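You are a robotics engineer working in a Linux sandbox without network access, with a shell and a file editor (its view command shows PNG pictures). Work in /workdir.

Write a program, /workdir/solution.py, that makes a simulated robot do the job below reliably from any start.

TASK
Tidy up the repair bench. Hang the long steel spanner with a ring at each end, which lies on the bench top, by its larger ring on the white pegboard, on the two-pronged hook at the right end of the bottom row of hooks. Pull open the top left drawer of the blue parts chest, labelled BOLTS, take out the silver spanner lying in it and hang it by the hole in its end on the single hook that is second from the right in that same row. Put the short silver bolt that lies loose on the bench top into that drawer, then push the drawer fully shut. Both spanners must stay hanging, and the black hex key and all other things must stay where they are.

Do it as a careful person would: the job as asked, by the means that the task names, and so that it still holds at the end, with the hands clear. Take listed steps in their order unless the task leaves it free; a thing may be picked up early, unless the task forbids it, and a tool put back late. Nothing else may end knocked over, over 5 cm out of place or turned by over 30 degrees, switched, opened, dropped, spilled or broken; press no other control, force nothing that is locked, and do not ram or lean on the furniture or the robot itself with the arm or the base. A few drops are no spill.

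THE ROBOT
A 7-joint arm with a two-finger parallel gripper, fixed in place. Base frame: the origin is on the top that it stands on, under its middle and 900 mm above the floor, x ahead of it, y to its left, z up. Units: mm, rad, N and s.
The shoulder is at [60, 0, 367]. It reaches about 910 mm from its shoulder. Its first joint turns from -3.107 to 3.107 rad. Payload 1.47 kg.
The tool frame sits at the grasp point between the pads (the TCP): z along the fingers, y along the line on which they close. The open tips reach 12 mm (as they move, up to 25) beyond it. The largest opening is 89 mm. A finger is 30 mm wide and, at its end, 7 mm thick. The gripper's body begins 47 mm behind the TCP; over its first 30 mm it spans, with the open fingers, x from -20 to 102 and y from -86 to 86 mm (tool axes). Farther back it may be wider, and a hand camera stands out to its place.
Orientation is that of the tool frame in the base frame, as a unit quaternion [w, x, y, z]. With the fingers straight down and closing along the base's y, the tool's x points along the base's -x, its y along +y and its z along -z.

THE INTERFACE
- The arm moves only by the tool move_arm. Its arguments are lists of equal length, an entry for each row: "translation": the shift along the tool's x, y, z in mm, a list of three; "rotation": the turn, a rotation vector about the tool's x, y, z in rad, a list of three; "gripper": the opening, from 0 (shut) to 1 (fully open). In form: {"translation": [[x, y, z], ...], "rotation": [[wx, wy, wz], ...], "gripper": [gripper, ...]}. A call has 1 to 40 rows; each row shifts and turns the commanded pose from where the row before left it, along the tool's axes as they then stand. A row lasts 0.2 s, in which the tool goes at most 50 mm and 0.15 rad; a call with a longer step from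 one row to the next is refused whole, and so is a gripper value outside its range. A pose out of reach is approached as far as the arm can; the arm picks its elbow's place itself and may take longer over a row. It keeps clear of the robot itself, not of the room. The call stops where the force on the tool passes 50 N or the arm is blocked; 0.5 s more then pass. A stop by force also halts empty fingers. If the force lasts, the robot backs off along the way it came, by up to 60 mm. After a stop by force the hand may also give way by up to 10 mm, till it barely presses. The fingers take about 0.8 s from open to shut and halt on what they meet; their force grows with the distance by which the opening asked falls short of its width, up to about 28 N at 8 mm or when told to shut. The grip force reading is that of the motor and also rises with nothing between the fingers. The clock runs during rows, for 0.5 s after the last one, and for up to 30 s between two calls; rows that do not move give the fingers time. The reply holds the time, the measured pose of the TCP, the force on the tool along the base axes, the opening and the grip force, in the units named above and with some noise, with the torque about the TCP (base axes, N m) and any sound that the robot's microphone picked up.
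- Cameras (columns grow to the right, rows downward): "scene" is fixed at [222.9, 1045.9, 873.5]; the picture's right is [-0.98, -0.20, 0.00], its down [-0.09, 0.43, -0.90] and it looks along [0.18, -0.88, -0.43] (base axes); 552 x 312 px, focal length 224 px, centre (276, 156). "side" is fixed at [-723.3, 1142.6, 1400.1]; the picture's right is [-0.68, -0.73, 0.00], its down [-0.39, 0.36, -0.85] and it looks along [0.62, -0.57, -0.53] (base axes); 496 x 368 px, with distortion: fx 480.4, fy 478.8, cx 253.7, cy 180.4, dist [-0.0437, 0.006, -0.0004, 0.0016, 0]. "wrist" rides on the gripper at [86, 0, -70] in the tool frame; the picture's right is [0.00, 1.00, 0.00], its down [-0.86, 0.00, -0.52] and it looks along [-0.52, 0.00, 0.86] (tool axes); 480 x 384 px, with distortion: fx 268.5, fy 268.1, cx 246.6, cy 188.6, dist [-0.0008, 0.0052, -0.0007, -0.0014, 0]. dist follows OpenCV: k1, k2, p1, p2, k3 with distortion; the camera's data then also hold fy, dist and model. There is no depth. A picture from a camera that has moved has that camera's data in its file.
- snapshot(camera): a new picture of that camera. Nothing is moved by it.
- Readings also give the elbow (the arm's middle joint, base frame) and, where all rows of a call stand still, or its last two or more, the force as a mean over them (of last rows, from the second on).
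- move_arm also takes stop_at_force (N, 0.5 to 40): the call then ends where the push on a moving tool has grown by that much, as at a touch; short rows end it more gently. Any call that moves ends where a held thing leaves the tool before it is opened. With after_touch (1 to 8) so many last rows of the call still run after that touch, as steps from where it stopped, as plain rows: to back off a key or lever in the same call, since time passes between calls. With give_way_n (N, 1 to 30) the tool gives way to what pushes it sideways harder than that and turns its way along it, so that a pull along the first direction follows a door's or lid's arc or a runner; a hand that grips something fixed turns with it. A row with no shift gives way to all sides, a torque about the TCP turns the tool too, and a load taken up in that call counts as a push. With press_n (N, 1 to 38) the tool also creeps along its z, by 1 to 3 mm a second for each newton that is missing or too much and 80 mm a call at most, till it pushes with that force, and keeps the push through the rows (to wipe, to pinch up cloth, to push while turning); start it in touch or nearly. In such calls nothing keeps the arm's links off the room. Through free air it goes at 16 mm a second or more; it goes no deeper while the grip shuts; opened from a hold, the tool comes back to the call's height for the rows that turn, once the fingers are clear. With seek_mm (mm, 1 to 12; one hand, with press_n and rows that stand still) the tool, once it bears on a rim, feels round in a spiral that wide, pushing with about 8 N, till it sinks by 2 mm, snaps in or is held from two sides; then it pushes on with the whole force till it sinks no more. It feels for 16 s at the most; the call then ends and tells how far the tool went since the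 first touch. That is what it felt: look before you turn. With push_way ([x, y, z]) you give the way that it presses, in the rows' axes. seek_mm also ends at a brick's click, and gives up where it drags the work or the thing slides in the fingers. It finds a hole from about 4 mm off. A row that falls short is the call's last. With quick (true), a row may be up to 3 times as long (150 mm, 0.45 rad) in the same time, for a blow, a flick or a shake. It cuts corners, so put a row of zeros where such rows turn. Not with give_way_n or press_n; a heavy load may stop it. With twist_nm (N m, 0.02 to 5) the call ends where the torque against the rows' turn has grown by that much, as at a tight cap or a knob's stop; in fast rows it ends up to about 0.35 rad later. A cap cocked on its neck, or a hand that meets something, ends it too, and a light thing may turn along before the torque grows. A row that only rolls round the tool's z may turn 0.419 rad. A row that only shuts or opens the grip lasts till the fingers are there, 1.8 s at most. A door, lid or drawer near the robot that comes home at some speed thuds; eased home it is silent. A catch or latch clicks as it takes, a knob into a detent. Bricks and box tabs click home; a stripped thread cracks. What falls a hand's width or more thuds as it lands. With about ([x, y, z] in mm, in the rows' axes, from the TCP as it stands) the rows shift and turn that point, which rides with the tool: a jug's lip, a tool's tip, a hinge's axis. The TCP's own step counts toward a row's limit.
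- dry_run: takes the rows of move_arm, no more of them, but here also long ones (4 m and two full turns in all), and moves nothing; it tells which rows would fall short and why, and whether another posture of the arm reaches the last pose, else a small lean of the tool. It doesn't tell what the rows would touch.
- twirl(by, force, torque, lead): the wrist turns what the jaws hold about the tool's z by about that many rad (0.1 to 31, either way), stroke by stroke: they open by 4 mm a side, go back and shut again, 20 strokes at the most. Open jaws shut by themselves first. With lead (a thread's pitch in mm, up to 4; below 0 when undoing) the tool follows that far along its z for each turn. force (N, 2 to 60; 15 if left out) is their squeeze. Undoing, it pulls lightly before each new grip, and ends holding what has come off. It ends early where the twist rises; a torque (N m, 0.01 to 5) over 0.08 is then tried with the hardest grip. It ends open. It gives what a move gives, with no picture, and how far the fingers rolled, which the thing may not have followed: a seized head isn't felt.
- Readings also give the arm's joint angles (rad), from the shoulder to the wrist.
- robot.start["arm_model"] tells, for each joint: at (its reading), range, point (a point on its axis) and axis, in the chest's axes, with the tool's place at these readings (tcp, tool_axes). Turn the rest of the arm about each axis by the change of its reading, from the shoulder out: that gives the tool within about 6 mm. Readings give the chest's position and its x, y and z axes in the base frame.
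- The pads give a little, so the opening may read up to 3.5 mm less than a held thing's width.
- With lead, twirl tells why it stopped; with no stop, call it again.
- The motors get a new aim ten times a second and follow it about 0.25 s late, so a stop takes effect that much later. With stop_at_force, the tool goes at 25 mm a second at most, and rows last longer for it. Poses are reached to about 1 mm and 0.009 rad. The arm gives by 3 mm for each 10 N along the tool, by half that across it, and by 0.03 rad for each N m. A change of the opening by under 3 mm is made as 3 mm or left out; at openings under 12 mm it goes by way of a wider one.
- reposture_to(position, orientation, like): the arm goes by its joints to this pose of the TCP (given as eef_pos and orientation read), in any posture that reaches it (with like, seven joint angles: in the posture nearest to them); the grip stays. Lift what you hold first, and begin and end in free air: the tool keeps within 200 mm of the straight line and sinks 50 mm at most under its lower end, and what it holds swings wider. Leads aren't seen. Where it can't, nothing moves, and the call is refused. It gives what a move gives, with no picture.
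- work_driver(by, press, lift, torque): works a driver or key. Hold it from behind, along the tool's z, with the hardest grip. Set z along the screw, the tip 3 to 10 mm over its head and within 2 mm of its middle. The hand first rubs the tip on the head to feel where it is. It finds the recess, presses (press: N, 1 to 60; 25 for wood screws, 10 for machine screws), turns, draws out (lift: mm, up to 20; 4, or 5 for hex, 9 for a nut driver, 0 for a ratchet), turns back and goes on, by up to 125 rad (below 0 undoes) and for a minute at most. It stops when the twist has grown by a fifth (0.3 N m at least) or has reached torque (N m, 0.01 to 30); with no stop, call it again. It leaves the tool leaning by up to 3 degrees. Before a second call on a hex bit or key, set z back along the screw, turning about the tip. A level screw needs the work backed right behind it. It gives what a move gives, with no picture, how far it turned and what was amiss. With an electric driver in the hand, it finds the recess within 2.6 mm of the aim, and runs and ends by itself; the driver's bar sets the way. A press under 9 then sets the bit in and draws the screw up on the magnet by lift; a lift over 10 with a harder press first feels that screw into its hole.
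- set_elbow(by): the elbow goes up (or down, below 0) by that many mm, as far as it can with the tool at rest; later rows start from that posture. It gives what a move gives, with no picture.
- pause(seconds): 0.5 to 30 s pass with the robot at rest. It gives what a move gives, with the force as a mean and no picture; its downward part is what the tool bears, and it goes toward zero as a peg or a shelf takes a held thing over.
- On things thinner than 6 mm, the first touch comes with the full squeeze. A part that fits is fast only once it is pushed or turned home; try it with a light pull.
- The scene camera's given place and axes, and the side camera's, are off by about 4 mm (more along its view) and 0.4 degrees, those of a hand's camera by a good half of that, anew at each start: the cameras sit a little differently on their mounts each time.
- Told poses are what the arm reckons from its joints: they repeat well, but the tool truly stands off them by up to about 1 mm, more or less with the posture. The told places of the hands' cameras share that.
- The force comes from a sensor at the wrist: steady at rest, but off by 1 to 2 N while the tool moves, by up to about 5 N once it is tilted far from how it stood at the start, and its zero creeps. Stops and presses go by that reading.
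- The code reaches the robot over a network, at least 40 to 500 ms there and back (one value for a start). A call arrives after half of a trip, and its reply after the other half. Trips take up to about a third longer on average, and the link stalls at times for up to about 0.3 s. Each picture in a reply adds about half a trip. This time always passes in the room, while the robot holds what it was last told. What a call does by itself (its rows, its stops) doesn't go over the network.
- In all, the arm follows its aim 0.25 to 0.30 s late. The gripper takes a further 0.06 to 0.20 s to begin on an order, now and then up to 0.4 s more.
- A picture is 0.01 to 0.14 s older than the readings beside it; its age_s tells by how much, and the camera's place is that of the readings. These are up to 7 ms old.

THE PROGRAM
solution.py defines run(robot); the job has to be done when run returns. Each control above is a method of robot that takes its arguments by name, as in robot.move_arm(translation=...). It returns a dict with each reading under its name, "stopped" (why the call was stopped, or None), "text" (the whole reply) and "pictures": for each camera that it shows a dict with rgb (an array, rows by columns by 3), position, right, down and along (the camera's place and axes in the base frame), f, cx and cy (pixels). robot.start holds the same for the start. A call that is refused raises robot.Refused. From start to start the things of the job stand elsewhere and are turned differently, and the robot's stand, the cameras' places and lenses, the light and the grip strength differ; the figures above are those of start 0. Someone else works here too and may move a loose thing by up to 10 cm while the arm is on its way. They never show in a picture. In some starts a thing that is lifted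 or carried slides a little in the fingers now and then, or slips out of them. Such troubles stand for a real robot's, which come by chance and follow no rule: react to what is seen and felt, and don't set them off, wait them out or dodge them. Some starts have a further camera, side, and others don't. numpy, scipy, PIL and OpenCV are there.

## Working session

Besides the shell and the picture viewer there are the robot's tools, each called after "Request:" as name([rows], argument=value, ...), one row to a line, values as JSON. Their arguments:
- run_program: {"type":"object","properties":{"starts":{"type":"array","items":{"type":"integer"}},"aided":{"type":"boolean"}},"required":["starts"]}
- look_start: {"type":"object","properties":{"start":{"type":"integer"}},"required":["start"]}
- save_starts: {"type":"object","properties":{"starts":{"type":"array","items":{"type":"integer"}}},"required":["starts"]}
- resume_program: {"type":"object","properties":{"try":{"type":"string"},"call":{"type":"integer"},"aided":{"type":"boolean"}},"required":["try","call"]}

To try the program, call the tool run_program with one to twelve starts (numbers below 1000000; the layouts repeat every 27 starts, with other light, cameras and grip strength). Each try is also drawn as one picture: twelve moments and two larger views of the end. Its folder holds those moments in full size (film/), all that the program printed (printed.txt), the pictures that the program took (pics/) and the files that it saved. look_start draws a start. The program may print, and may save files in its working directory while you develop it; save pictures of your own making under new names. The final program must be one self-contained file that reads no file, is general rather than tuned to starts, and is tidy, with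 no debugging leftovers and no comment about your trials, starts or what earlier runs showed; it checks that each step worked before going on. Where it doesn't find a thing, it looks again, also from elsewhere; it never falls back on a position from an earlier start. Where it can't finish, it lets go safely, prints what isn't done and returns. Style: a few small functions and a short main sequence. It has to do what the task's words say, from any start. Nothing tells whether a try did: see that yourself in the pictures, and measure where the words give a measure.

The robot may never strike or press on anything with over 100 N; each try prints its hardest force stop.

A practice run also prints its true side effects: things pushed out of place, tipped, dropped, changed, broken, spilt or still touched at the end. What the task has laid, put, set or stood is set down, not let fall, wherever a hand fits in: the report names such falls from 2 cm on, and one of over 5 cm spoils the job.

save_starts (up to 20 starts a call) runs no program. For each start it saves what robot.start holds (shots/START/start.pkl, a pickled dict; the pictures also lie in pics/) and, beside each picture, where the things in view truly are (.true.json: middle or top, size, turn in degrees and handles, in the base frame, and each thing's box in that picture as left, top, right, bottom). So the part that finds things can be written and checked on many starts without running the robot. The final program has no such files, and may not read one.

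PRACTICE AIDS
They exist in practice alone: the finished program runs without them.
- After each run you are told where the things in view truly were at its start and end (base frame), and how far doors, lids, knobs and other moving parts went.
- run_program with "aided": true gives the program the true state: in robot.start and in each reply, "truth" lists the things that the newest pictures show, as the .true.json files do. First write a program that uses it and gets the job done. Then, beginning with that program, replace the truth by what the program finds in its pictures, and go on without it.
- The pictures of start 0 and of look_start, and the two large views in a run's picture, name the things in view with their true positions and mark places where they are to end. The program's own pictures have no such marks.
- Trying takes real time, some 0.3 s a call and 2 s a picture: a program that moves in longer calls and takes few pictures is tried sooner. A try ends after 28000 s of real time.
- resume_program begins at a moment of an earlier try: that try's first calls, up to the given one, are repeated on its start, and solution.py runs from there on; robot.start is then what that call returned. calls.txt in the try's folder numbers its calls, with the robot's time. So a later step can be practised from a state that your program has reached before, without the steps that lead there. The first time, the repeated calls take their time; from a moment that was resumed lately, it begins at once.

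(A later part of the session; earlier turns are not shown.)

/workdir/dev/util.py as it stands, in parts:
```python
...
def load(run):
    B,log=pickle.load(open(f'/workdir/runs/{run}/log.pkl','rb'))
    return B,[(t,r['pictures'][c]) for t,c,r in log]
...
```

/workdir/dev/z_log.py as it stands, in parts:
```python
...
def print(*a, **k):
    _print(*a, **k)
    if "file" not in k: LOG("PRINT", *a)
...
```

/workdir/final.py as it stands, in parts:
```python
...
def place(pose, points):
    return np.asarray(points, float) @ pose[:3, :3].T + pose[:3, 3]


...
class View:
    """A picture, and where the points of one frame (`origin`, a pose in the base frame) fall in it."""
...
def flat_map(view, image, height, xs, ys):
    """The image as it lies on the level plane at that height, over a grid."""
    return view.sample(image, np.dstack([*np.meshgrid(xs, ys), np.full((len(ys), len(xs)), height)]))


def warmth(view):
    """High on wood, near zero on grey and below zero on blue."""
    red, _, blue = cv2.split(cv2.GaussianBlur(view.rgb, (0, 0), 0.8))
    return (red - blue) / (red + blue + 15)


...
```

```bash
cd /workdir && cat > dev/t_holds.py <<'E'
import sys,glob,pickle,numpy as np
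from scipy.spatial.transform import Rotation
np.set_printoptions(precision=1,suppress=True,linewidth=200)
NAMES={"ring spanner": "19 mm ring spanner", "silver spanner": "spanner","bolt":"axle bolt"}
for run in sorted(sum((glob.glob('/workdir/runs/'+a) for a in sys.argv[1:]),[])):
    try: S=pickle.load(open(run+'/log.pkl','rb'))
    except Exception as e: continue
    print('==',run.split('/')[-1])
    ev=[(c[0],'c',c) for c in S['calls']]+[(v[0],'v',v) for v in S['views']]
    ev.sort(key=lambda e:e[0]); last={}; prev=None; thing=None
    for n,k,e in ev:
        if k=='v':
            r=e[5]; tool=e[3]
            for t in r.get('truth',[]): last[t['name']]=t
            if thing and 'see_hold' in e[1] or thing and 'aim' in e[1]:
                t=last.get(NAMES[thing]); 
                if t: print('    view',n,thing,'true middle in tool',tool[:3,:3].T@(np.array(t['centre'])-tool[:3,3]),'g in tool',-tool[2,:3])
        else:
            if len(e)<9: continue
            r=e[4]; R=Rotation.from_quat(np.roll(r['orientation'],-1)).as_matrix()
            if e[7] and not thing and prev is not None:
                t=last.get(NAMES[e[7]]); 
                if t: print('  take',n,e[7],'true middle in tool',prev[0].T@(np.array(t['centre'])-prev[1]),'t',prev[2],'grip',prev[3])
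            thing=e[7]
            if 'left the tool' in (r['stopped'] or ''): print('  DROP',n,e[2],'t',r['time_s'],'g in tool',-R[2])
            prev=R,np.array(r['eef_pos']),r['time_s'],r['finger_force']
E
python dev/t_holds.py '012_*' '013_*'
```

```text
== 012_start0
  take 15 ring spanner true middle in tool [-21.2   0.2  21.7] t 40.7 grip 27.7
  DROP 16 follow<travel t 50.3 g in tool [-0.1  0.1  1. ]
  take 30 ring spanner true middle in tool [-12.5   0.1  28.9] t 86.0 grip 27.7
    view 34 ring spanner true middle in tool [-12.3  -0.   29.3] g in tool [-1.   0.   0.2]
    view 36 ring spanner true middle in tool [-12.9   0.7  29.1] g in tool [-1.   0.   0.2]
    view 38 ring spanner true middle in tool [-12.7  -0.2  29.1] g in tool [-0.6  0.   0.8]
  take 95 silver spanner true middle in tool [-10.7  -0.   23.6] t 258.7 grip 27.6
  DROP 95 move<go t 261.6 g in tool [-0.3 -0.   0.9]
  take 130 silver spanner true middle in tool [-9.5 -2.5 23.8] t 354.9 grip 28.1
    view 136 silver spanner true middle in tool [-13.   -0.1  25.4] g in tool [-0.8 -0.5 -0.3]
    view 138 silver spanner true middle in tool [-13.2  -0.8  25.3] g in tool [-0.9 -0.5 -0.1]
== 012_start2
  take 20 ring spanner true middle in tool [-18.1   0.2  22.6] t 46.5 grip 27.3
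    view 24 ring spanner true middle in tool [-17.1  -0.3  22.6] g in tool [-0.9  0.5 -0. ]
    view 26 ring spanner true middle in tool [-16.5   0.3  22.6] g in tool [-0.9  0.5 -0. ]
    view 28 ring spanner true middle in tool [-17.5   0.1  22.6] g in tool [-0.7  0.2  0.7]
  take 78 silver spanner true middle in tool [-9.5  0.2 23.6] t 188.3 grip 28.2
    view 82 silver spanner true middle in tool [-9.6  0.1 24.7] g in tool [-0.9  0.  -0.4]
    view 84 silver spanner true middle in tool [-8.7  1.6 24.5] g in tool [-0.9 -0.  -0.5]
    view 86 silver spanner true middle in tool [-8.8  1.4 24. ] g in tool [-0.8 -0.   0.5]
  take 108 bolt true middle in tool [-7.1 -1.3 16.9] t 260.7 grip 27.8
== 012_start3
  take 16 ring spanner true middle in tool [-17.4  -1.   22.9] t 36.5 grip 27.8
    view 21 ring spanner true middle in tool [-17.3  -0.6  23.1] g in tool [-1. -0. -0.]
    view 23 ring spanner true middle in tool [-17.4   0.3  22.3] g in tool [-1.  0.  0.]
    view 25 ring spanner true middle in tool [-21.4  -0.2  24.3] g in tool [-0.7  0.1  0.7]
  take 80 silver spanner true middle in tool [-19.2  -0.9  19.9] t 180.8 grip 28.1
    view 85 silver spanner true middle in tool [-20.1   1.2  20.7] g in tool [-0.8 -0.5 -0.4]
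    view 87 silver spanner true middle in tool [-22.7   0.   19.1] g in tool [-0.8 -0.5 -0.3]
    view 89 silver spanner true middle in tool [-22.9   0.8  18.5] g in tool [-0.9 -0.2  0.5]
  take 108 bolt true middle in tool [ 9.1 -0.7 17.1] t 251.0 grip 27.8
== 012_start4
  take 20 ring spanner true middle in tool [-15.9   0.1  22.5] t 46.9 grip 26.0
  DROP 20 move<go t 51.1 g in tool [-0.  0.  1.]
  take 35 ring spanner true middle in tool [-16.3  -0.3  22.7] t 84.5 grip 25.8
  DROP 35 move<go t 87.1 g in tool [ 0. -0.  1.]
  take 51 ring spanner true middle in tool [-16.7   0.1  22.6] t 122.5 grip 25.3
    view 56 ring spanner true middle in tool [-18.7  -0.2  22.8] g in tool [-0.9  0.5 -0. ]
    view 58 ring spanner true middle in tool [-18.4   0.3  22.2] g in tool [-0.9  0.5  0. ]
    view 60 ring spanner true middle in tool [-18.2   0.4  22.8] g in tool [-0.7  0.2  0.7]
  take 95 silver spanner true middle in tool [-21.8   0.4  22.2] t 230.7 grip 26.7
  DROP 95 move<go t 233.0 g in tool [0. 0. 1.]
  take 122 silver spanner true middle in tool [-18.9  -1.   21.9] t 297.1 grip 26.4
    view 126 silver spanner true middle in tool [-20.4   0.9  24.9] g in tool [-1. -0.  0.]
    view 128 silver spanner true middle in tool [-20.2   1.3  24.8] g in tool [-1.  0.  0.]
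    view 130 silver spanner true middle in tool [-22.    0.8  25.9] g in tool [-0.5  0.   0.9]
== 013_start0
  take 24 ring spanner true middle in tool [-16.8  -0.2  22.8] t 71.3 grip 28.3
    view 30 ring spanner true middle in tool [-17.3  -0.1  22.9] g in tool [-1. -0. -0.]
    view 32 ring spanner true middle in tool [-16.6  -0.4  21.9] g in tool [-1.  0.  0.]
    view 34 ring spanner true middle in tool [-17.    0.3  22.6] g in tool [-0.7  0.   0.7]
  take 90 silver spanner true middle in tool [-10.3  -0.1  23.6] t 264.4 grip 28.2
    view 94 silver spanner true middle in tool [-13.6   1.6  23.5] g in tool [-0.8 -0.5 -0.3]
    view 96 silver spanner true middle in tool [-14.2   0.3  23.6] g in tool [-0.8 -0.5 -0.3]
    view 98 silver spanner true middle in tool [-13.9   1.1  23.6] g in tool [-0.9 -0.2  0.5]
  take 118 bolt true middle in tool [10.2  0.5 17.1] t 350.6 grip 27.8
== 013_start1
  take 22 ring spanner true middle in tool [-32.9   0.5  23. ] t 54.1 grip 23.5
  DROP 25 follow<travel t 69.7 g in tool [-0.2  0.2  1. ]
  take 40 ring spanner true middle in tool [-17.5   0.9  22.9] t 104.3 grip 24.0
    view 45 ring spanner true middle in tool [-18.2   0.1  22.2] g in tool [-1.  0.  0.]
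    view 47 ring spanner true middle in tool [-22.1   0.6  22.7] g in tool [-1.  0.  0.]
    view 49 ring spanner true middle in tool [-22.    0.8  22.3] g in tool [-0.7 -0.   0.7]
  take 106 silver spanner true middle in tool [-18.9   0.3  22.1] t 284.0 grip 23.8
    view 110 silver spanner true middle in tool [-19.6   1.3  22.2] g in tool [-0.9 -0.5 -0. ]
    view 112 silver spanner true middle in tool [-18.6   1.7  22.3] g in tool [-0.9 -0.5  0. ]
    view 114 silver spanner true middle in tool [-19.1   0.6  22.1] g in tool [-0.4 -0.2  0.9]
  take 138 bolt true middle in tool [-14.5  -0.5  16.4] t 376.4 grip 23.6
== 013_start11
  take 18 ring spanner true middle in tool [-32.4   0.1  23.2] t 48.5 grip 28.0
  DROP 22 move<go t 66.2 g in tool [-0.8 -0.   0.6]
  take 41 ring spanner true middle in tool [-27.2   0.1  12.8] t 114.5 grip 28.0
    view 45 ring spanner true middle in tool [-30.5  -0.3  14.7] g in tool [-0.8  0.  -0.6]
    view 47 ring spanner true middle in tool [-30.5  -0.4  14.7] g in tool [-0.8  0.  -0.5]
    view 49 ring spanner true middle in tool [-30.5  -0.1  14.7] g in tool [-1.   0.1  0.2]
  take 107 silver spanner true middle in tool [-21.2   1.6  22.2] t 272.4 grip 28.0
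    view 114 silver spanner true middle in tool [-22.    0.4  22.6] g in tool [-1. -0.  0.]
    view 116 silver spanner true middle in tool [-21.6   1.2  22.2] g in tool [-1. -0. -0.]
    view 118 silver spanner true middle in tool [-23.1   0.7  24.5] g in tool [-0.5  0.   0.9]
  DROP 119 move<lower_onto_hook t 314.3 g in tool [-0.8  0.   0.5]
  take 142 bolt true middle in tool [21.5  0.9 13.5] t 357.1 grip 28.3
== 013_start12
  take 22 ring spanner true middle in tool [-17.7   0.4  22.5] t 49.1 grip 27.2
    view 28 ring spanner true middle in tool [-17.9   0.1  22.3] g in tool [-1. -0. -0.]
    view 30 ring spanner true middle in tool [-17.4   0.6  23.1] g in tool [-1.  0.  0.]
    view 32 ring spanner true middle in tool [-17.5   0.4  22.9] g in tool [-0.7  0.   0.7]
  take 93 silver spanner true middle in tool [-7.   1.7 25.2] t 227.1 grip 27.8
    view 98 silver spanner true middle in tool [-7.2  1.8 24.6] g in tool [-0.8 -0.5 -0.3]
    view 100 silver spanner true middle in tool [-7.3  1.4 24.8] g in tool [-0.8 -0.5 -0.4]
    view 102 silver spanner true middle in tool [-5.9  2.  25.8] g in tool [-0.7 -0.2  0.6]
  take 123 bolt true middle in tool [ 9.4 -1.4 16.6] t 308.0 grip 28.3
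== 013_start20
  take 16 ring spanner true middle in tool [-17.1  -1.1  23.5] t 40.7 grip 28.1
  DROP 20 follow<travel t 57.2 g in tool [-0.4 -0.   0.9]
== 013_start21
  take 20 ring spanner true middle in tool [-16.4   1.4  23.6] t 53.3 grip 22.7
    view 26 ring spanner true middle in tool [-23.    1.7  25.1] g in tool [-1.  0.  0.]
    view 28 ring spanner true middle in tool [-22.3   1.8  25.2] g in tool [-1. -0.  0.]
    view 30 ring spanner true middle in tool [-21.3   2.1  25.4] g in tool [-0.7  0.   0.7]
  DROP 31 move<lower_onto_hook t 90.4 g in tool [-0.7  0.   0.7]
  take 69 ring spanner true middle in tool [-11.7  -1.1  28.9] t 184.8 grip 22.9
    view 73 ring spanner true middle in tool [-13.    0.7  29.5] g in tool [-1.  -0.   0.2]
    view 75 ring spanner true middle in tool [-13.    1.   29.7] g in tool [-1.  -0.   0.2]
    view 77 ring spanner true middle in tool [-11.9   0.2  29.2] g in tool [-0.5  0.   0.8]
  take 113 silver spanner true middle in tool [-11.7  -0.4  24.2] t 315.4 grip 22.6
    view 117 silver spanner true middle in tool [-16.4   1.8  22.8] g in tool [-0.8 -0.5 -0.4]
    view 119 silver spanner true middle in tool [-15.5   2.4  23.4] g in tool [-0.8 -0.5 -0.4]
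    view 121 silver spanner true middle in tool [-15.5   2.6  22.9] g in tool [-0.8 -0.2  0.5]
  take 142 bolt true middle in tool [ 9.7  0.5 20.2] t 405.2 grip 23.1
== 013_start4
  take 22 ring spanner true middle in tool [-16.9  -0.3  22.7] t 51.6 grip 26.4
    view 28 ring spanner true middle in tool [-19.9   0.3  22.3] g in tool [-1. -0.  0.]
    view 30 ring spanner true middle in tool [-19.1  -0.   22.7] g in tool [-1.  0.  0.]
    view 32 ring spanner true middle in tool [-20.1   0.6  22.5] g in tool [-0.7  0.   0.7]
  take 68 silver spanner true middle in tool [-17.2   0.6  23.7] t 170.2 grip 26.4
    view 72 silver spanner true middle in tool [-19.7   1.8  28.5] g in tool [-1.   0.   0.1]
    view 74 silver spanner true middle in tool [-19.8   1.1  28.1] g in tool [-1.  0.  0.]
    view 76 silver spanner true middle in tool [-20.4   0.7  28.8] g in tool [-0.4 -0.   0.9]
  take 97 bolt true middle in tool [-9.2  0.2 16.8] t 249.3 grip 26.0
== 013_start9
  take 18 ring spanner true middle in tool [-12.3  -0.6  28.7] t 47.8 grip 27.9
    view 23 ring spanner true middle in tool [-12.6   0.   29.2] g in tool [-1.   0.   0.2]
    view 25 ring spanner true middle in tool [-12.   -0.2  28.4] g in tool [-1.   0.   0.2]
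    view 27 ring spanner true middle in tool [-12.1  -0.1  28.8] g in tool [-0.5  0.   0.8]
  take 92 silver spanner true middle in tool [-25.9  -0.9  22.4] t 230.0 grip 27.9
    view 100 silver spanner true middle in tool [-26.1   0.9  22.4] g in tool [-1. -0.  0.]
    view 102 silver spanner true middle in tool [-25.4   0.9  22.4] g in tool [-1. -0. -0.]
    view 104 silver spanner true middle in tool [-25.2   0.2  22.3] g in tool [-0.5 -0.   0.8]
    view 112 silver spanner true middle in tool [-25.4   0.9  22.6] g in tool [-1.  0. -0.]
    view 114 silver spanner true middle in tool [-26.4   1.2  22.4] g in tool [-1.  0.  0.]
    view 116 silver spanner true middle in tool [-25.7   0.2  22.3] g in tool [-0.6 -0.   0.8]
  take 143 bolt true middle in tool [ 9.4 -0.4 16.7] t 379.0 grip 27.9
```

```bash
cd /workdir && cat > dev/t_com.py <<'E'
import sys,glob,pickle,numpy as np
from scipy.spatial.transform import Rotation
np.set_printoptions(precision=3,suppress=True,linewidth=200)
for run in sorted(glob.glob('/workdir/runs/013_*')):
    S=pickle.load(open(run+'/log.pkl','rb')); C=S['calls']
    for a,b in zip(C,C[1:]):
        if b[7] and not a[7] and b[7]!='bolt':
            # compare with the free-air reading just before the descent
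            k=C.index(a); ref=C[k-4][4]; r=b[4]
            R=Rotation.from_quat(np.roll(r['orientation'],-1)).as_matrix()
            F=np.subtract(r['contact_force'],ref['contact_force']); M=np.subtract(r['torque'],ref['torque'])
            H=R@b[8][:3,:3]; ring=R@b[8][:3,3]
            print(run[-10:],b[7],'F',F,'M about thing y %.3f'%(M@H[:,1]),'ring ahead %.1f'%(ring@H[:,0]))
    for c in C:
        if c[2].startswith('move<touch') and c[7]=='bolt' and c[4]['stopped']:
            T=np.eye(4); T[:3,:3]=Rotation.from_quat(np.roll(c[4]['orientation'],-1)).as_matrix(); T[:3,3]=c[4]['eef_pos']
            print('    bolt believed z at touch',(np.linalg.inv(c[5])@T@c[8])[2,3].round(1))
E
python dev/t_com.py; python - <<'E'
import json
for t in json.load(open('/workdir/shots/0/pics/000_scene.true.json')) if False else []: print(t)
E
ls shots/0 shots/0/pics pics | head -30
```

```text
013_start0 ring spanner F [-0.1 -0.1 -1.6] M about thing y -0.014 ring ahead 62.0
013_start0 silver spanner F [-0.4 -0.3 -1. ] M about thing y -0.086 ring ahead 74.4
    bolt believed z at touch 288.1
013_start1 ring spanner F [ 0.   0.1 -1.1] M about thing y -0.030 ring ahead 46.0
013_start1 ring spanner F [ 0.5  0.  -1.1] M about thing y 0.059 ring ahead 62.0
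013_start1 silver spanner F [ 0.3  0.3 -1. ] M about thing y -0.064 ring ahead 58.0
    bolt believed z at touch 288.7
13_start11 ring spanner F [-0.6  0.2 -1.6] M about thing y 0.060 ring ahead 46.0
13_start11 ring spanner F [-0.1 -0.2 -1.5] M about thing y -0.063 ring ahead 65.9
13_start11 silver spanner F [-0.1 -0.3 -0.9] M about thing y -0.072 ring ahead 54.0
    bolt believed z at touch 288.6
13_start12 ring spanner F [ 0.6 -0.3 -1.6] M about thing y -0.035 ring ahead 62.0
13_start12 silver spanner F [ 0.6 -0.1 -0.8] M about thing y 0.067 ring ahead 78.4
    bolt believed z at touch 288.5
13_start20 ring spanner F [ 0.4  0.1 -1.4] M about thing y -0.020 ring ahead 62.0
13_start21 ring spanner F [ 0.  -0.3 -1.3] M about thing y 0.014 ring ahead 62.0
13_start21 ring spanner F [-0.3  0.  -1.3] M about thing y -0.031 ring ahead 60.3
13_start21 silver spanner F [-0.6 -0.5 -0.7] M about thing y -0.015 ring ahead 78.9
    bolt believed z at touch 289.1
013_start4 ring spanner F [ 0.2  0.  -1.2] M about thing y -0.028 ring ahead 62.0
013_start4 silver spanner F [ 0.   0.1 -1. ] M about thing y -0.005 ring ahead 56.4
    bolt believed z at touch 288.4
013_start9 ring spanner F [ 0.1 -0.1 -1.5] M about thing y -0.020 ring ahead 60.3
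013_start9 silver spanner F [ 0.4  0.  -0.8] M about thing y -0.039 ring ahead 50.0
    bolt believed z at touch 287.8
pics:

shots/0:
pics
start.pkl

shots/0/pics:
000_scene.json
000_scene.png
000_scene.true.json
000_side.json
000_side.png
000_side.true.json
000_wrist.json
000_wrist.png
000_wrist.true.json
```

View /workdir/runs/013_start21/film.png

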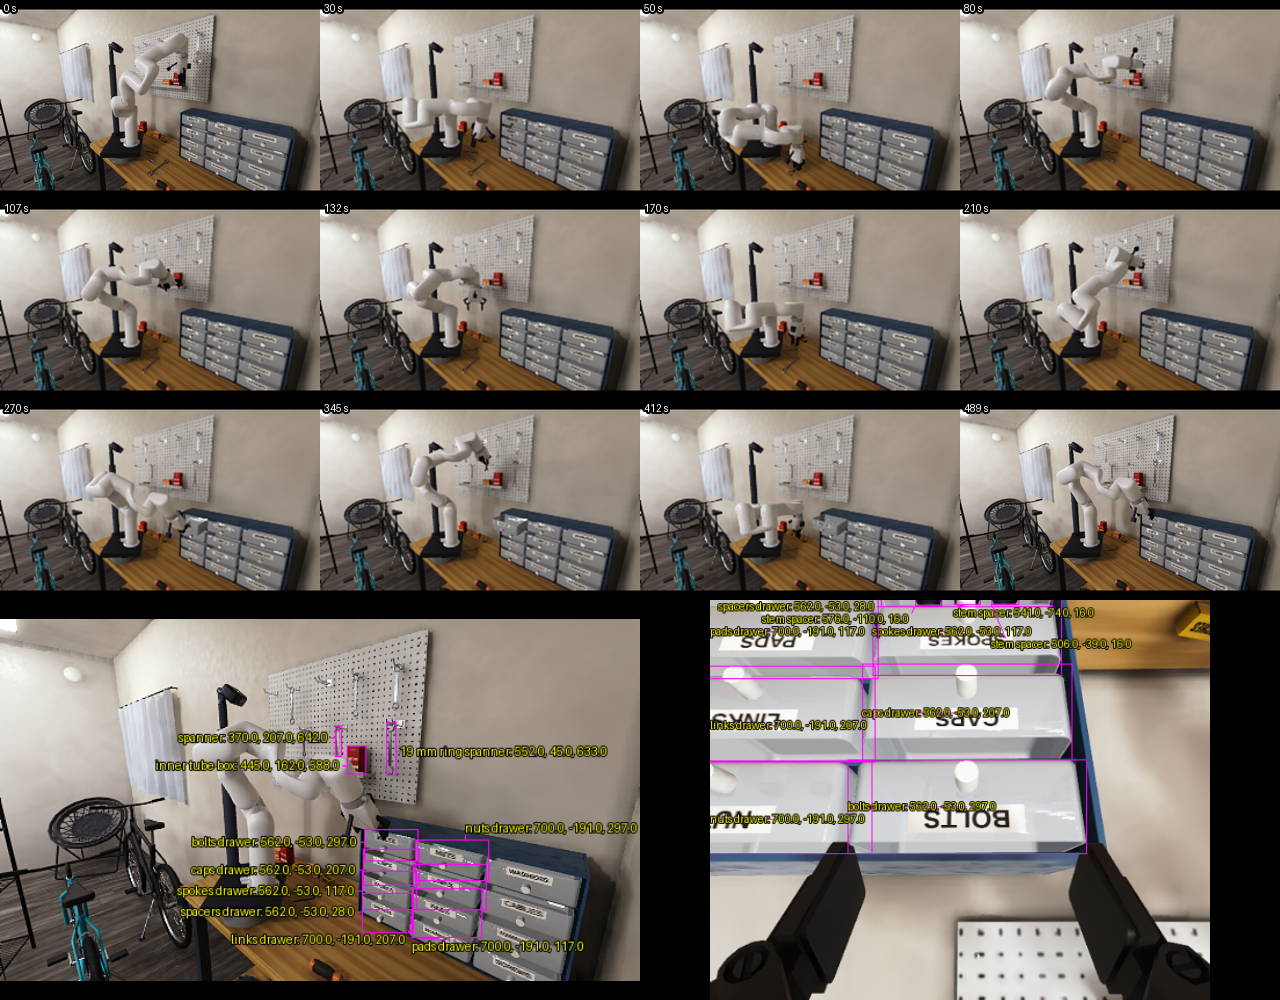

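```bash
cd /workdir && cat > dev/t_edge.py <<'E'
import sys,glob,pickle,numpy as np,cv2
sys.path.insert(0,'/workdir'); import final as F
ims=[]
for run in sorted(glob.glob('/workdir/runs/013_*')):
    S=pickle.load(open(run+'/log.pkl','rb'))
    n,who,origin,tool,lens,r=[v for v in S['views'] if v[1].startswith('search')][0]
    p=dict(r['pictures']['wrist']); p['position']=p['position']+tool[:3,:3]@lens
    v=F.View(p,origin); xs=np.arange(-400,300,2.); ys=np.arange(100,-480,-2.)
    m=np.uint8(F.flat_map(v,v.rgb,0,xs,ys)); m[250,::4]=(255,0,255)
    cv2.putText(m,run.split('_')[-1],(2,12),0,.45,(255,255,0)); ims.append(m)
cv2.imwrite('v/a.png',np.vstack([np.hstack(ims[:4]),np.hstack(ims[4:8])])[...,::-1])
E
python dev/t_edge.py; python - <<'E'
import json
t=json.load(open('/workdir/shots/0/pics/000_side.true.json'))
for x in (t if isinstance(t,list) else t.get('things',t)): print(x)
E
```

```text
{'name': '19 mm ring spanner', 'centre': [339.0, 298.0, 3.0], 'size': [38.0, 6.0, 197.0], 'yaw': -135.0, 'tilt': 90, 'foot_top_z': [0.0, 6.0], 'box': [222, 282, 235, 318]}
{'name': 'bottom right pegboard hook', 'top': [532.0, 8.0, 723.0], 'size': [6.0, 42.0], 'yaw': -135.0}
{'name': 'bolts drawer', 'centre': [442.0, 4.0, 297.0], 'handles': [[374.0, 71.0, 298.0]], 'moves': 'slides', 'axis': [-0.71, 0.71, 0.0], 'now': 0.0, 'shut_open': [0.0, 120.0], 'box': [242, 197, 289, 215]}
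{'name': 'bottom third pegboard hook', 'top': [717.0, 182.0, 723.0], 'size': [6.0, 38.0], 'yaw': -135.0}
{'name': 'axle bolt', 'centre': [369.0, 429.0, 9.0], 'size': [41.0, 20.0, 18.0], 'yaw': 95.0, 'tilt': 0, 'foot_top_z': [0.0, 18.0], 'box': [193, 307, 202, 316]}
{'name': 'inner tube box', 'centre': [657.0, 121.0, 588.0], 'size': [60.0, 50.0, 120.0], 'yaw': -135.0, 'tilt': 0, 'foot_top_z': [528.0, 648.0], 'box': [198, 109, 216, 142]}
{'name': '13 mm ring spanner', 'centre': [537.0, 3.0, 854.0], 'size': [32.0, 6.0, 161.0], 'yaw': -135.0, 'tilt': 0, 'foot_top_z': [773.0, 934.0], 'box': [245, 38, 254, 81]}
{'name': 'nuts drawer', 'centre': [304.0, -134.0, 297.0], 'handles': [[236.0, -66.0, 298.0]], 'moves': 'slides', 'axis': [-0.71, 0.71, 0.0], 'now': 0.0, 'shut_open': [0.0, 120.0], 'box': [291, 199, 339, 216]}
{'name': 'caps drawer', 'centre': [442.0, 4.0, 207.0], 'handles': [[374.0, 71.0, 208.0]], 'moves': 'slides', 'axis': [-0.71, 0.71, 0.0], 'now': 0.0, 'shut_open': [0.0, 120.0], 'box': [242, 213, 288, 233]}
{'name': '15 mm ring spanner', 'centre': [663.0, 129.0, 848.0], 'size': [34.0, 6.0, 173.0], 'yaw': -135.0, 'tilt': 0, 'foot_top_z': [761.0, 934.0], 'box': [195, 38, 206, 84]}
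{'name': 'brake pads box', 'centre': [742.0, 206.0, 558.0], 'size': [80.0, 30.0, 60.0], 'yaw': -135.0, 'tilt': 0, 'foot_top_z': [528.0, 588.0], 'box': [166, 124, 189, 140]}
{'name': 'links drawer', 'centre': [304.0, -134.0, 207.0], 'handles': [[236.0, -66.0, 208.0]], 'moves': 'slides', 'axis': [-0.71, 0.71, 0.0], 'now': 0.0, 'shut_open': [0.0, 120.0], 'box': [290, 214, 328, 235]}
```

View /workdir/v/a.png

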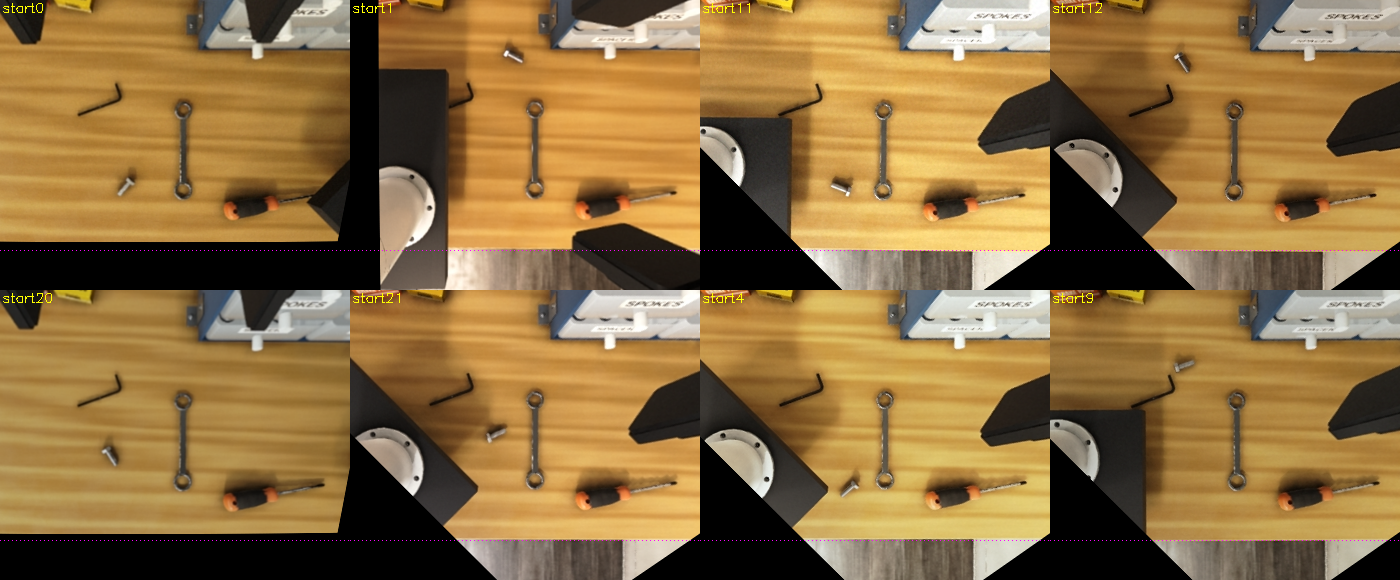

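```bash
cd /workdir && cat > dev/t_edge2.py <<'E'
import sys,glob,pickle,numpy as np,cv2
sys.path.insert(0,'/workdir'); import final as F
np.set_printoptions(precision=1,suppress=True)
for run in sorted(glob.glob('/workdir/runs/01[123]_*')):
    S=pickle.load(open(run+'/log.pkl','rb'))
    try: n,who,origin,tool,lens,r=[v for v in S['views'] if v[1].startswith('search')][0]
    except Exception as e: print(run,e); continue
    p=dict(r['pictures']['wrist']); p['position']=p['position']+tool[:3,:3]@lens
    v=F.View(p,origin); xs=np.arange(-80,40,2.); ys=np.arange(-370,-430,-.5)
    w=F.flat_map(v,F.warmth(v),0,xs,ys).mean(1); k=np.argmin(np.diff(w))
    t=[t for t in r.get('truth',[]) if t['name']=='19 mm ring spanner']
    o2=S['calls'][-1][5]
    print(run[-11:],'edge',ys[k],'true ring spanner',[F.place(np.linalg.inv(origin),x['centre']) for x in t],'later frame',[F.place(np.linalg.inv(o2),x['centre']) for x in t])
E
python dev/t_edge2.py; cat dev/sim.py; cat dev/sims.sh; cat dev/ed.py
```

```text
"""kinematic stand-in for the robot: sim.py first last [seed] [trouble]"""
import sys,time,types,traceback; sys.path.insert(0,'/workdir'); sys.path.insert(0,'/workdir/dev')
import final as F
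from final import *
from util import start
np.set_printoptions(precision=2,suppress=True,linewidth=200)
SIL={2:(71,-158,206),4:(72,-177,124),9:(70,-157,6),12:(63,-186,194),13:(64,-211,184),15:(98,-179,244),17:(67,-199,-28),18:(69,-214,-3),20:(46,-177,58),21:(71,-178,-51),26:(71,-180,-119)}
class Refused(Exception): pass
class Fake:
    Refused=Refused
    def __init__(s,i,seed,trouble):
        s.start,B,th=start(i); s.C=moved(B,B[:3,:3]@(-37,-140.4,0)); s.arm=Arm(s.start); s.arm.low[[3,5]]=0.3,-1.6
        s.q=np.array(s.start['joint angles']); s.op=89.; s.held=None; s.rng=np.random.default_rng(seed*100+i); s.trouble=trouble
        s.T=s.arm.forward(s.q[None])[0][0]; s.notes=[]; s.low=(99,''); s.n=s.nr=0; s.t=0
        s.world={}
        for thing,name,nom in ((RING_SPANNER,'19 mm ring spanner',(-45,-220,90)),(BOLT,'axle bolt',(-160,-290,0))):
            t=th.get(name); p,yaw=(place(np.linalg.inv(s.C),t['centre']),np.radians(t['yaw'])-yaw_of(s.C)) if t else (np.r_[nom[:2],0],np.radians(nom[2]))
            if thing is RING_SPANNER and s.rng.random()<.5: yaw+=np.pi
            s.world[thing]=thing.lying(p*(1,1,0),yaw)
            if trouble: s.scatter(thing,100)
        u,n,yaw=SIL.get(i%27,(68,-206,0)); s.world[SILVER_SPANNER]=SILVER_SPANNER.lying(np.array([u+37,n+140.4,278]),np.radians(yaw))
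        if trouble>1: s.in_drawer()
    def in_drawer(s):
        while 1:
            P=SILVER_SPANNER.lying(np.array([104+s.rng.normal(0,15),-55+s.rng.normal(0,20),278]),s.rng.uniform(0,6.28))
            if box_distance(place(P,SILVER_SPANNER.loops[0]),DRAWER_WALLS).min()>0: s.world[SILVER_SPANNER]=P; return
    def scatter(s,thing,d):
        P=s.world[thing]
        while 1:
            Q=thing.lying(thing.under(P,-thing.middle[0])*(1,1,0)+heading(s.rng.uniform(0,7))*d*s.rng.random()**.5,yaw_of(P)+s.rng.normal(0,.4))
            X=place(Q,thing.loops[0])
            if box_distance(X,ROOM[1:3]).min()>5 and box_distance(place(s.C,X),STAND).min()>5 and X[:,1].min()>-395: s.world[thing]=Q; return
    def reply(s,stopped=None):
        s.n+=1
        return dict(eef_pos=s.T[:3,3].copy(),orientation=np.roll(Rotation.from_matrix(s.T[:3,:3]).as_quat(),1),opening=s.op,stopped=stopped,**{'joint angles':s.q.copy()})
    def check(s,q):
        f=sys._getframe(2); names=[]
        while f and len(names)<4: names.append(f.f_code.co_name); f=f.f_back
        boxes=ROOM if 'slide_drawer' in names else s.bot.boxes
        c=s.arm.clearance(q,(np.linalg.inv(s.C),boxes),HAND_BALLS[:3]); k=c.argmin()
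        if c[k]<s.low[0] and s.n>1:
            cen,rad=s.arm.balls(q[[k]],HAND_BALLS[:3]); what='self'
            for j,b in list(enumerate(boxes))+[('stand',0)]:
                d=box_distance(cen[0,5:],STAND)-rad[5:]+15 if j=='stand' else box_distance(place(np.linalg.inv(s.C),cen[0,7:]),[b])-rad[7:]
                if d.min()<c[k]+.01: what=f'box {j} ball {d.argmin()+(5 if j=="stand" else 7)}'
            s.low=(round(c[k]),what,'<'.join(names))
    def snapshot(s,camera): return dict(pictures=dict(wrist=s.start['pictures']['wrist']))
    def move_arm(s,translation,rotation,gripper,stop_at_force=None):
        stopped=None; qs=[]
        for k,(t,w,g) in enumerate(zip(translation,rotation,gripper)):
            if (stop_at_force==3 and k>=5) or (stop_at_force==12 and k>=4): stopped='touch'; break
            T=posed(s.T,np.r_[t,w][None])[0]; q,good=s.arm.inverse(T,s.q[None],8); s.q=q[0]; qs.append(s.q); s.t+=.2
            s.T=T if good[0] else s.arm.forward(q)[0][0]
            if not good[0] and apart(s.T,T)>3: s.notes.append('short %s'%s.q); break
        s.t+=.7; s.check(np.array(qs)); P=np.linalg.inv(s.C)@s.T
        if s.held:
            s.world[s.held[0]]=P@s.held[1]
            if g>0:
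                thing=s.held[0]; s.held=None; s.op=g*89
            elif s.trouble and s.n-s.held[2]<1.5 and s.rng.random()<.3:
                thing=s.held[0]; s.world[thing]=s.held[3]; s.held=None; s.op=0; stopped='slip'
                s.in_drawer() if in_drawer(s.world[thing]) else s.scatter(thing,30)
        elif g==0:
            s.op=17.6 if abs(P[2,3]-304)<3 and P[1,2]>.6 and abs(P[0,3]-104)<2 and abs(P[0,2])<.01 else 0
            for thing,Q in s.world.items():
                if np.linalg.norm(place(Q,thing.middle)-P[:3,3])<60 and not s.op:
                    s.held=thing,np.linalg.inv(P)@Q,s.n,Q; s.op=thing.width if abs(P[:3,1]@Q[:3,0])<.5 else 37
        else: s.op=g*89
        return s.reply(stopped)
    def reposture_to(s,position,orientation,like):
        T=np.eye(4); T[:3]=np.c_[Rotation.from_quat(np.roll(orientation,-1)).as_matrix(),position]
        q=s.arm.inverse(T,np.array([like])+s.rng.normal(0,.04,7),10)[0]; e=s.arm.forward(q)[1][0,3,2]-min(T[2,3],570); s.nr+=1; s.t+=2
        if e<-30: s.notes.append('low elbow %.0f'%e)
        s.check(np.linspace(s.q,q[0],8)); s.q,s.T=q[0],T
        return s.reply()
def fake_map(R,xs,ys):
    P=np.dstack(np.meshgrid(xs,ys,[0])); free=(box_distance(place(R.C,P),STAND)>20)&(box_distance(P,[((-240,-130,-1),(-150,-60,1)),((50,-340,-1),(250,-290,1))])>0)
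    for Q in R.world.values():
        if Q[2,3]<20: free&=np.linalg.norm(P-Q[:3,3],axis=-1)>30
    return np.where(free[...,None],(200.,150,70),(50.,50,50))
class V:
    rgb=np.zeros((4,4,3))
    def sample(s,im,p): return np.zeros(p.shape[:2])
def simulate(i,seed,trouble):
    R=Fake(i,seed,trouble); said=[]
    F.refine=lambda views,outline,pose,spread,trials=0:(pose,1.)
    F.locate_bench=lambda p:R.C; F.View=lambda *a:V(); F.bare=lambda v:None; F.flat_map=lambda v,im,h,xs,ys:fake_map(R,xs,ys)
    F.either_way=lambda v,thing,pose,near:[(pose,1.)]
    def candidates(view,thing,surface,count):
        P=R.world[thing]; cam=place(np.linalg.inv(R.T)@R.C,place(P,thing.middle))-(86,0,-70)
        return [(P,1.2)] if abs(P[2,3]-thing.rest-surface[0][2])<3 and unit(cam)@(-.52,0,.86)>.8 else []
    F.candidates=candidates
    def touch(b,pose,way,force): b.move(pose,step=15); return 0
    Bot.touch=touch
    def sweep2(first,stroke):
        P=R.world[SILVER_SPANNER]; mid=SILVER_SPANNER.under(P,-SILVER_SPANNER.middle[0])
        if stroke.opening==stroke.width: mid[1]=-59; yaw=yaw_of(P); R.notes.append('rake')
        else:
            way=stroke.onward[0][:3,0]*np.sign(stroke.onward[0][:3,0]@P[:3,0]); yaw=np.arctan2(np.sign(way[1])*np.sin(.8),np.sign(way[0])*np.cos(.8)); mid=DRAWER_MOUTH+(0,4,0)
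        R.world[SILVER_SPANNER]=SILVER_SPANNER.lying(mid,yaw)
        return sweep(first,stroke)
    F.sweep=sweep2
    def init(b,r): R.bot=b; INIT(b,r)
    Bot.__init__=init
    def say(t):
        e=sys.exc_info()[2]; where='<'.join(f.name for f in traceback.extract_tb(e)[::-1][:4]) if e else ''
        if 'slipped' not in t: said.append(t.replace('Trouble: ','')+(' @'+where if where else ''))
    F.print=say
    t=time.process_time(); F.run(R)
    out=[f'{k}x{len(list(g))}' for k,g in itertools.groupby(said[:-1]+R.notes)]
    print(i,seed,'base',np.linalg.inv(R.C)[:2,3].round().tolist(),'OK' if 'tidy' in said[-1] else said[-1],f'calls {R.n} rep {R.nr} t {R.t:.0f} cpu {time.process_time()-t:.0f} clr',R.low,*out,flush=True)
    return R
INIT=Bot.__init__
if __name__=='__main__':
    for i in eval(sys.argv[1]): simulate(i,int(sys.argv[2]),int(sys.argv[3]))
export OMP_NUM_THREADS=1 OPENBLAS_NUM_THREADS=1; cd /workdir
timeout 570 python dev/sim.py "list($1)[0::2]" $2 $3 > /tmp/s0.txt 2>&1 &
timeout 570 python dev/sim.py "list($1)[1::2]" $2 $3 > /tmp/s1.txt 2>&1; wait
cat /tmp/s0.txt /tmp/s1.txt | sed 's/<<lambda>//g; s/; put the bolt.*drawer calls/ calls/; s/\.0//g' | sort -n | cut -c1-${4:-260}
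def sub(p,old,new):
    s=open(p).read(); assert s.count(old)>=1,(p,old); open(p,'w').write(s.replace(old,new))
def block(p,a,b,new):
    s=open(p).read(); i=s.index(a); j=s.index(b,i) if b else len(s); open(p,'w').write(s[:i]+new+s[j:])
H,A,V,F,T,G,B,K,Z=['/workdir/dev/'+n+'.py' for n in 'p_head p_arm p_vis p_find p_things p_grasp p_bot p_task z_log'.split()]Traceback (most recent call last):
  File "/workdir/dev/t_edge2.py", line 12, in <module>
    o2=S['calls'][-1][5]
       ~^^^^^^^^^
KeyError: 'calls'
```

```bash
cd /workdir && sed -i "s/o2=S\['calls'\]\[-1\]\[5\]/o2=S['views'][-1][2]/" dev/t_edge2.py && python dev/t_edge2.py
```

```text
/011_start0 edge -382.5 true ring spanner [array([ -36.8, -200.8,    3. ])] later frame [array([ -31.7, -200.1,    1.9])]
/011_start1 edge -394.0 true ring spanner [array([ -30.9, -198.8,    3. ])] later frame [array([ -30.9, -198.8,    3. ])]
/011_start3 edge -383.0 true ring spanner [array([ -32.8, -200.6,    3. ])] later frame [array([ -28.4, -203.2,    1.7])]
/011_start4 edge -394.5 true ring spanner [array([ -31.9, -202.7,    3. ])] later frame [array([ -30. , -201.7,    1. ])]
/012_start0 edge -383.0 true ring spanner [array([ -36.4, -200.7,    3. ])] later frame [array([ -31.8, -200.2,    1.5])]
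/012_start2 edge -394.0 true ring spanner [array([ -28.8, -198.9,    3. ])] later frame [array([ -30.2, -199.8,    2.5])]
/012_start3 edge -380.5 true ring spanner [array([ -32.2, -200.6,    3. ])] later frame [array([ -28.7, -202.5,    1.8])]
/012_start4 edge -394.5 true ring spanner [array([ -31.4, -202.7,    3. ])] later frame [array([ -30.3, -201.5,    0.7])]
/013_start0 edge -383.0 true ring spanner [array([ -36.6, -200.7,    3. ])] later frame [array([ -30.8, -201. ,    1.7])]
/013_start1 edge -394.0 true ring spanner [array([ -30.8, -198.7,    3. ])] later frame [array([ -28.8, -201.7,    2.1])]
013_start11 edge -397.0 true ring spanner [array([ -36.3, -202.1,    3. ])] later frame [array([ -29.9, -202.3,    2.2])]
013_start12 edge -398.5 true ring spanner [array([ -32.3, -201.5,    3. ])] later frame [array([ -29.4, -201.6,    2. ])]
013_start20 edge -386.5 true ring spanner [array([ -35. , -202.4,    3. ])] later frame [array([ -35. , -202.4,    3. ])]
013_start21 edge -400.0 true ring spanner [array([ -30.9, -199.6,    3. ])] later frame [array([ -28.4, -202.4,    0.9])]
/013_start4 edge -395.0 true ring spanner [array([ -31.6, -202.8,    3. ])] later frame [array([ -30.3, -201.4,    1. ])]
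/013_start9 edge -397.5 true ring spanner [array([ -27.6, -202. ,    3. ])] later frame [array([ -28.7, -201.4,    1.6])]
```

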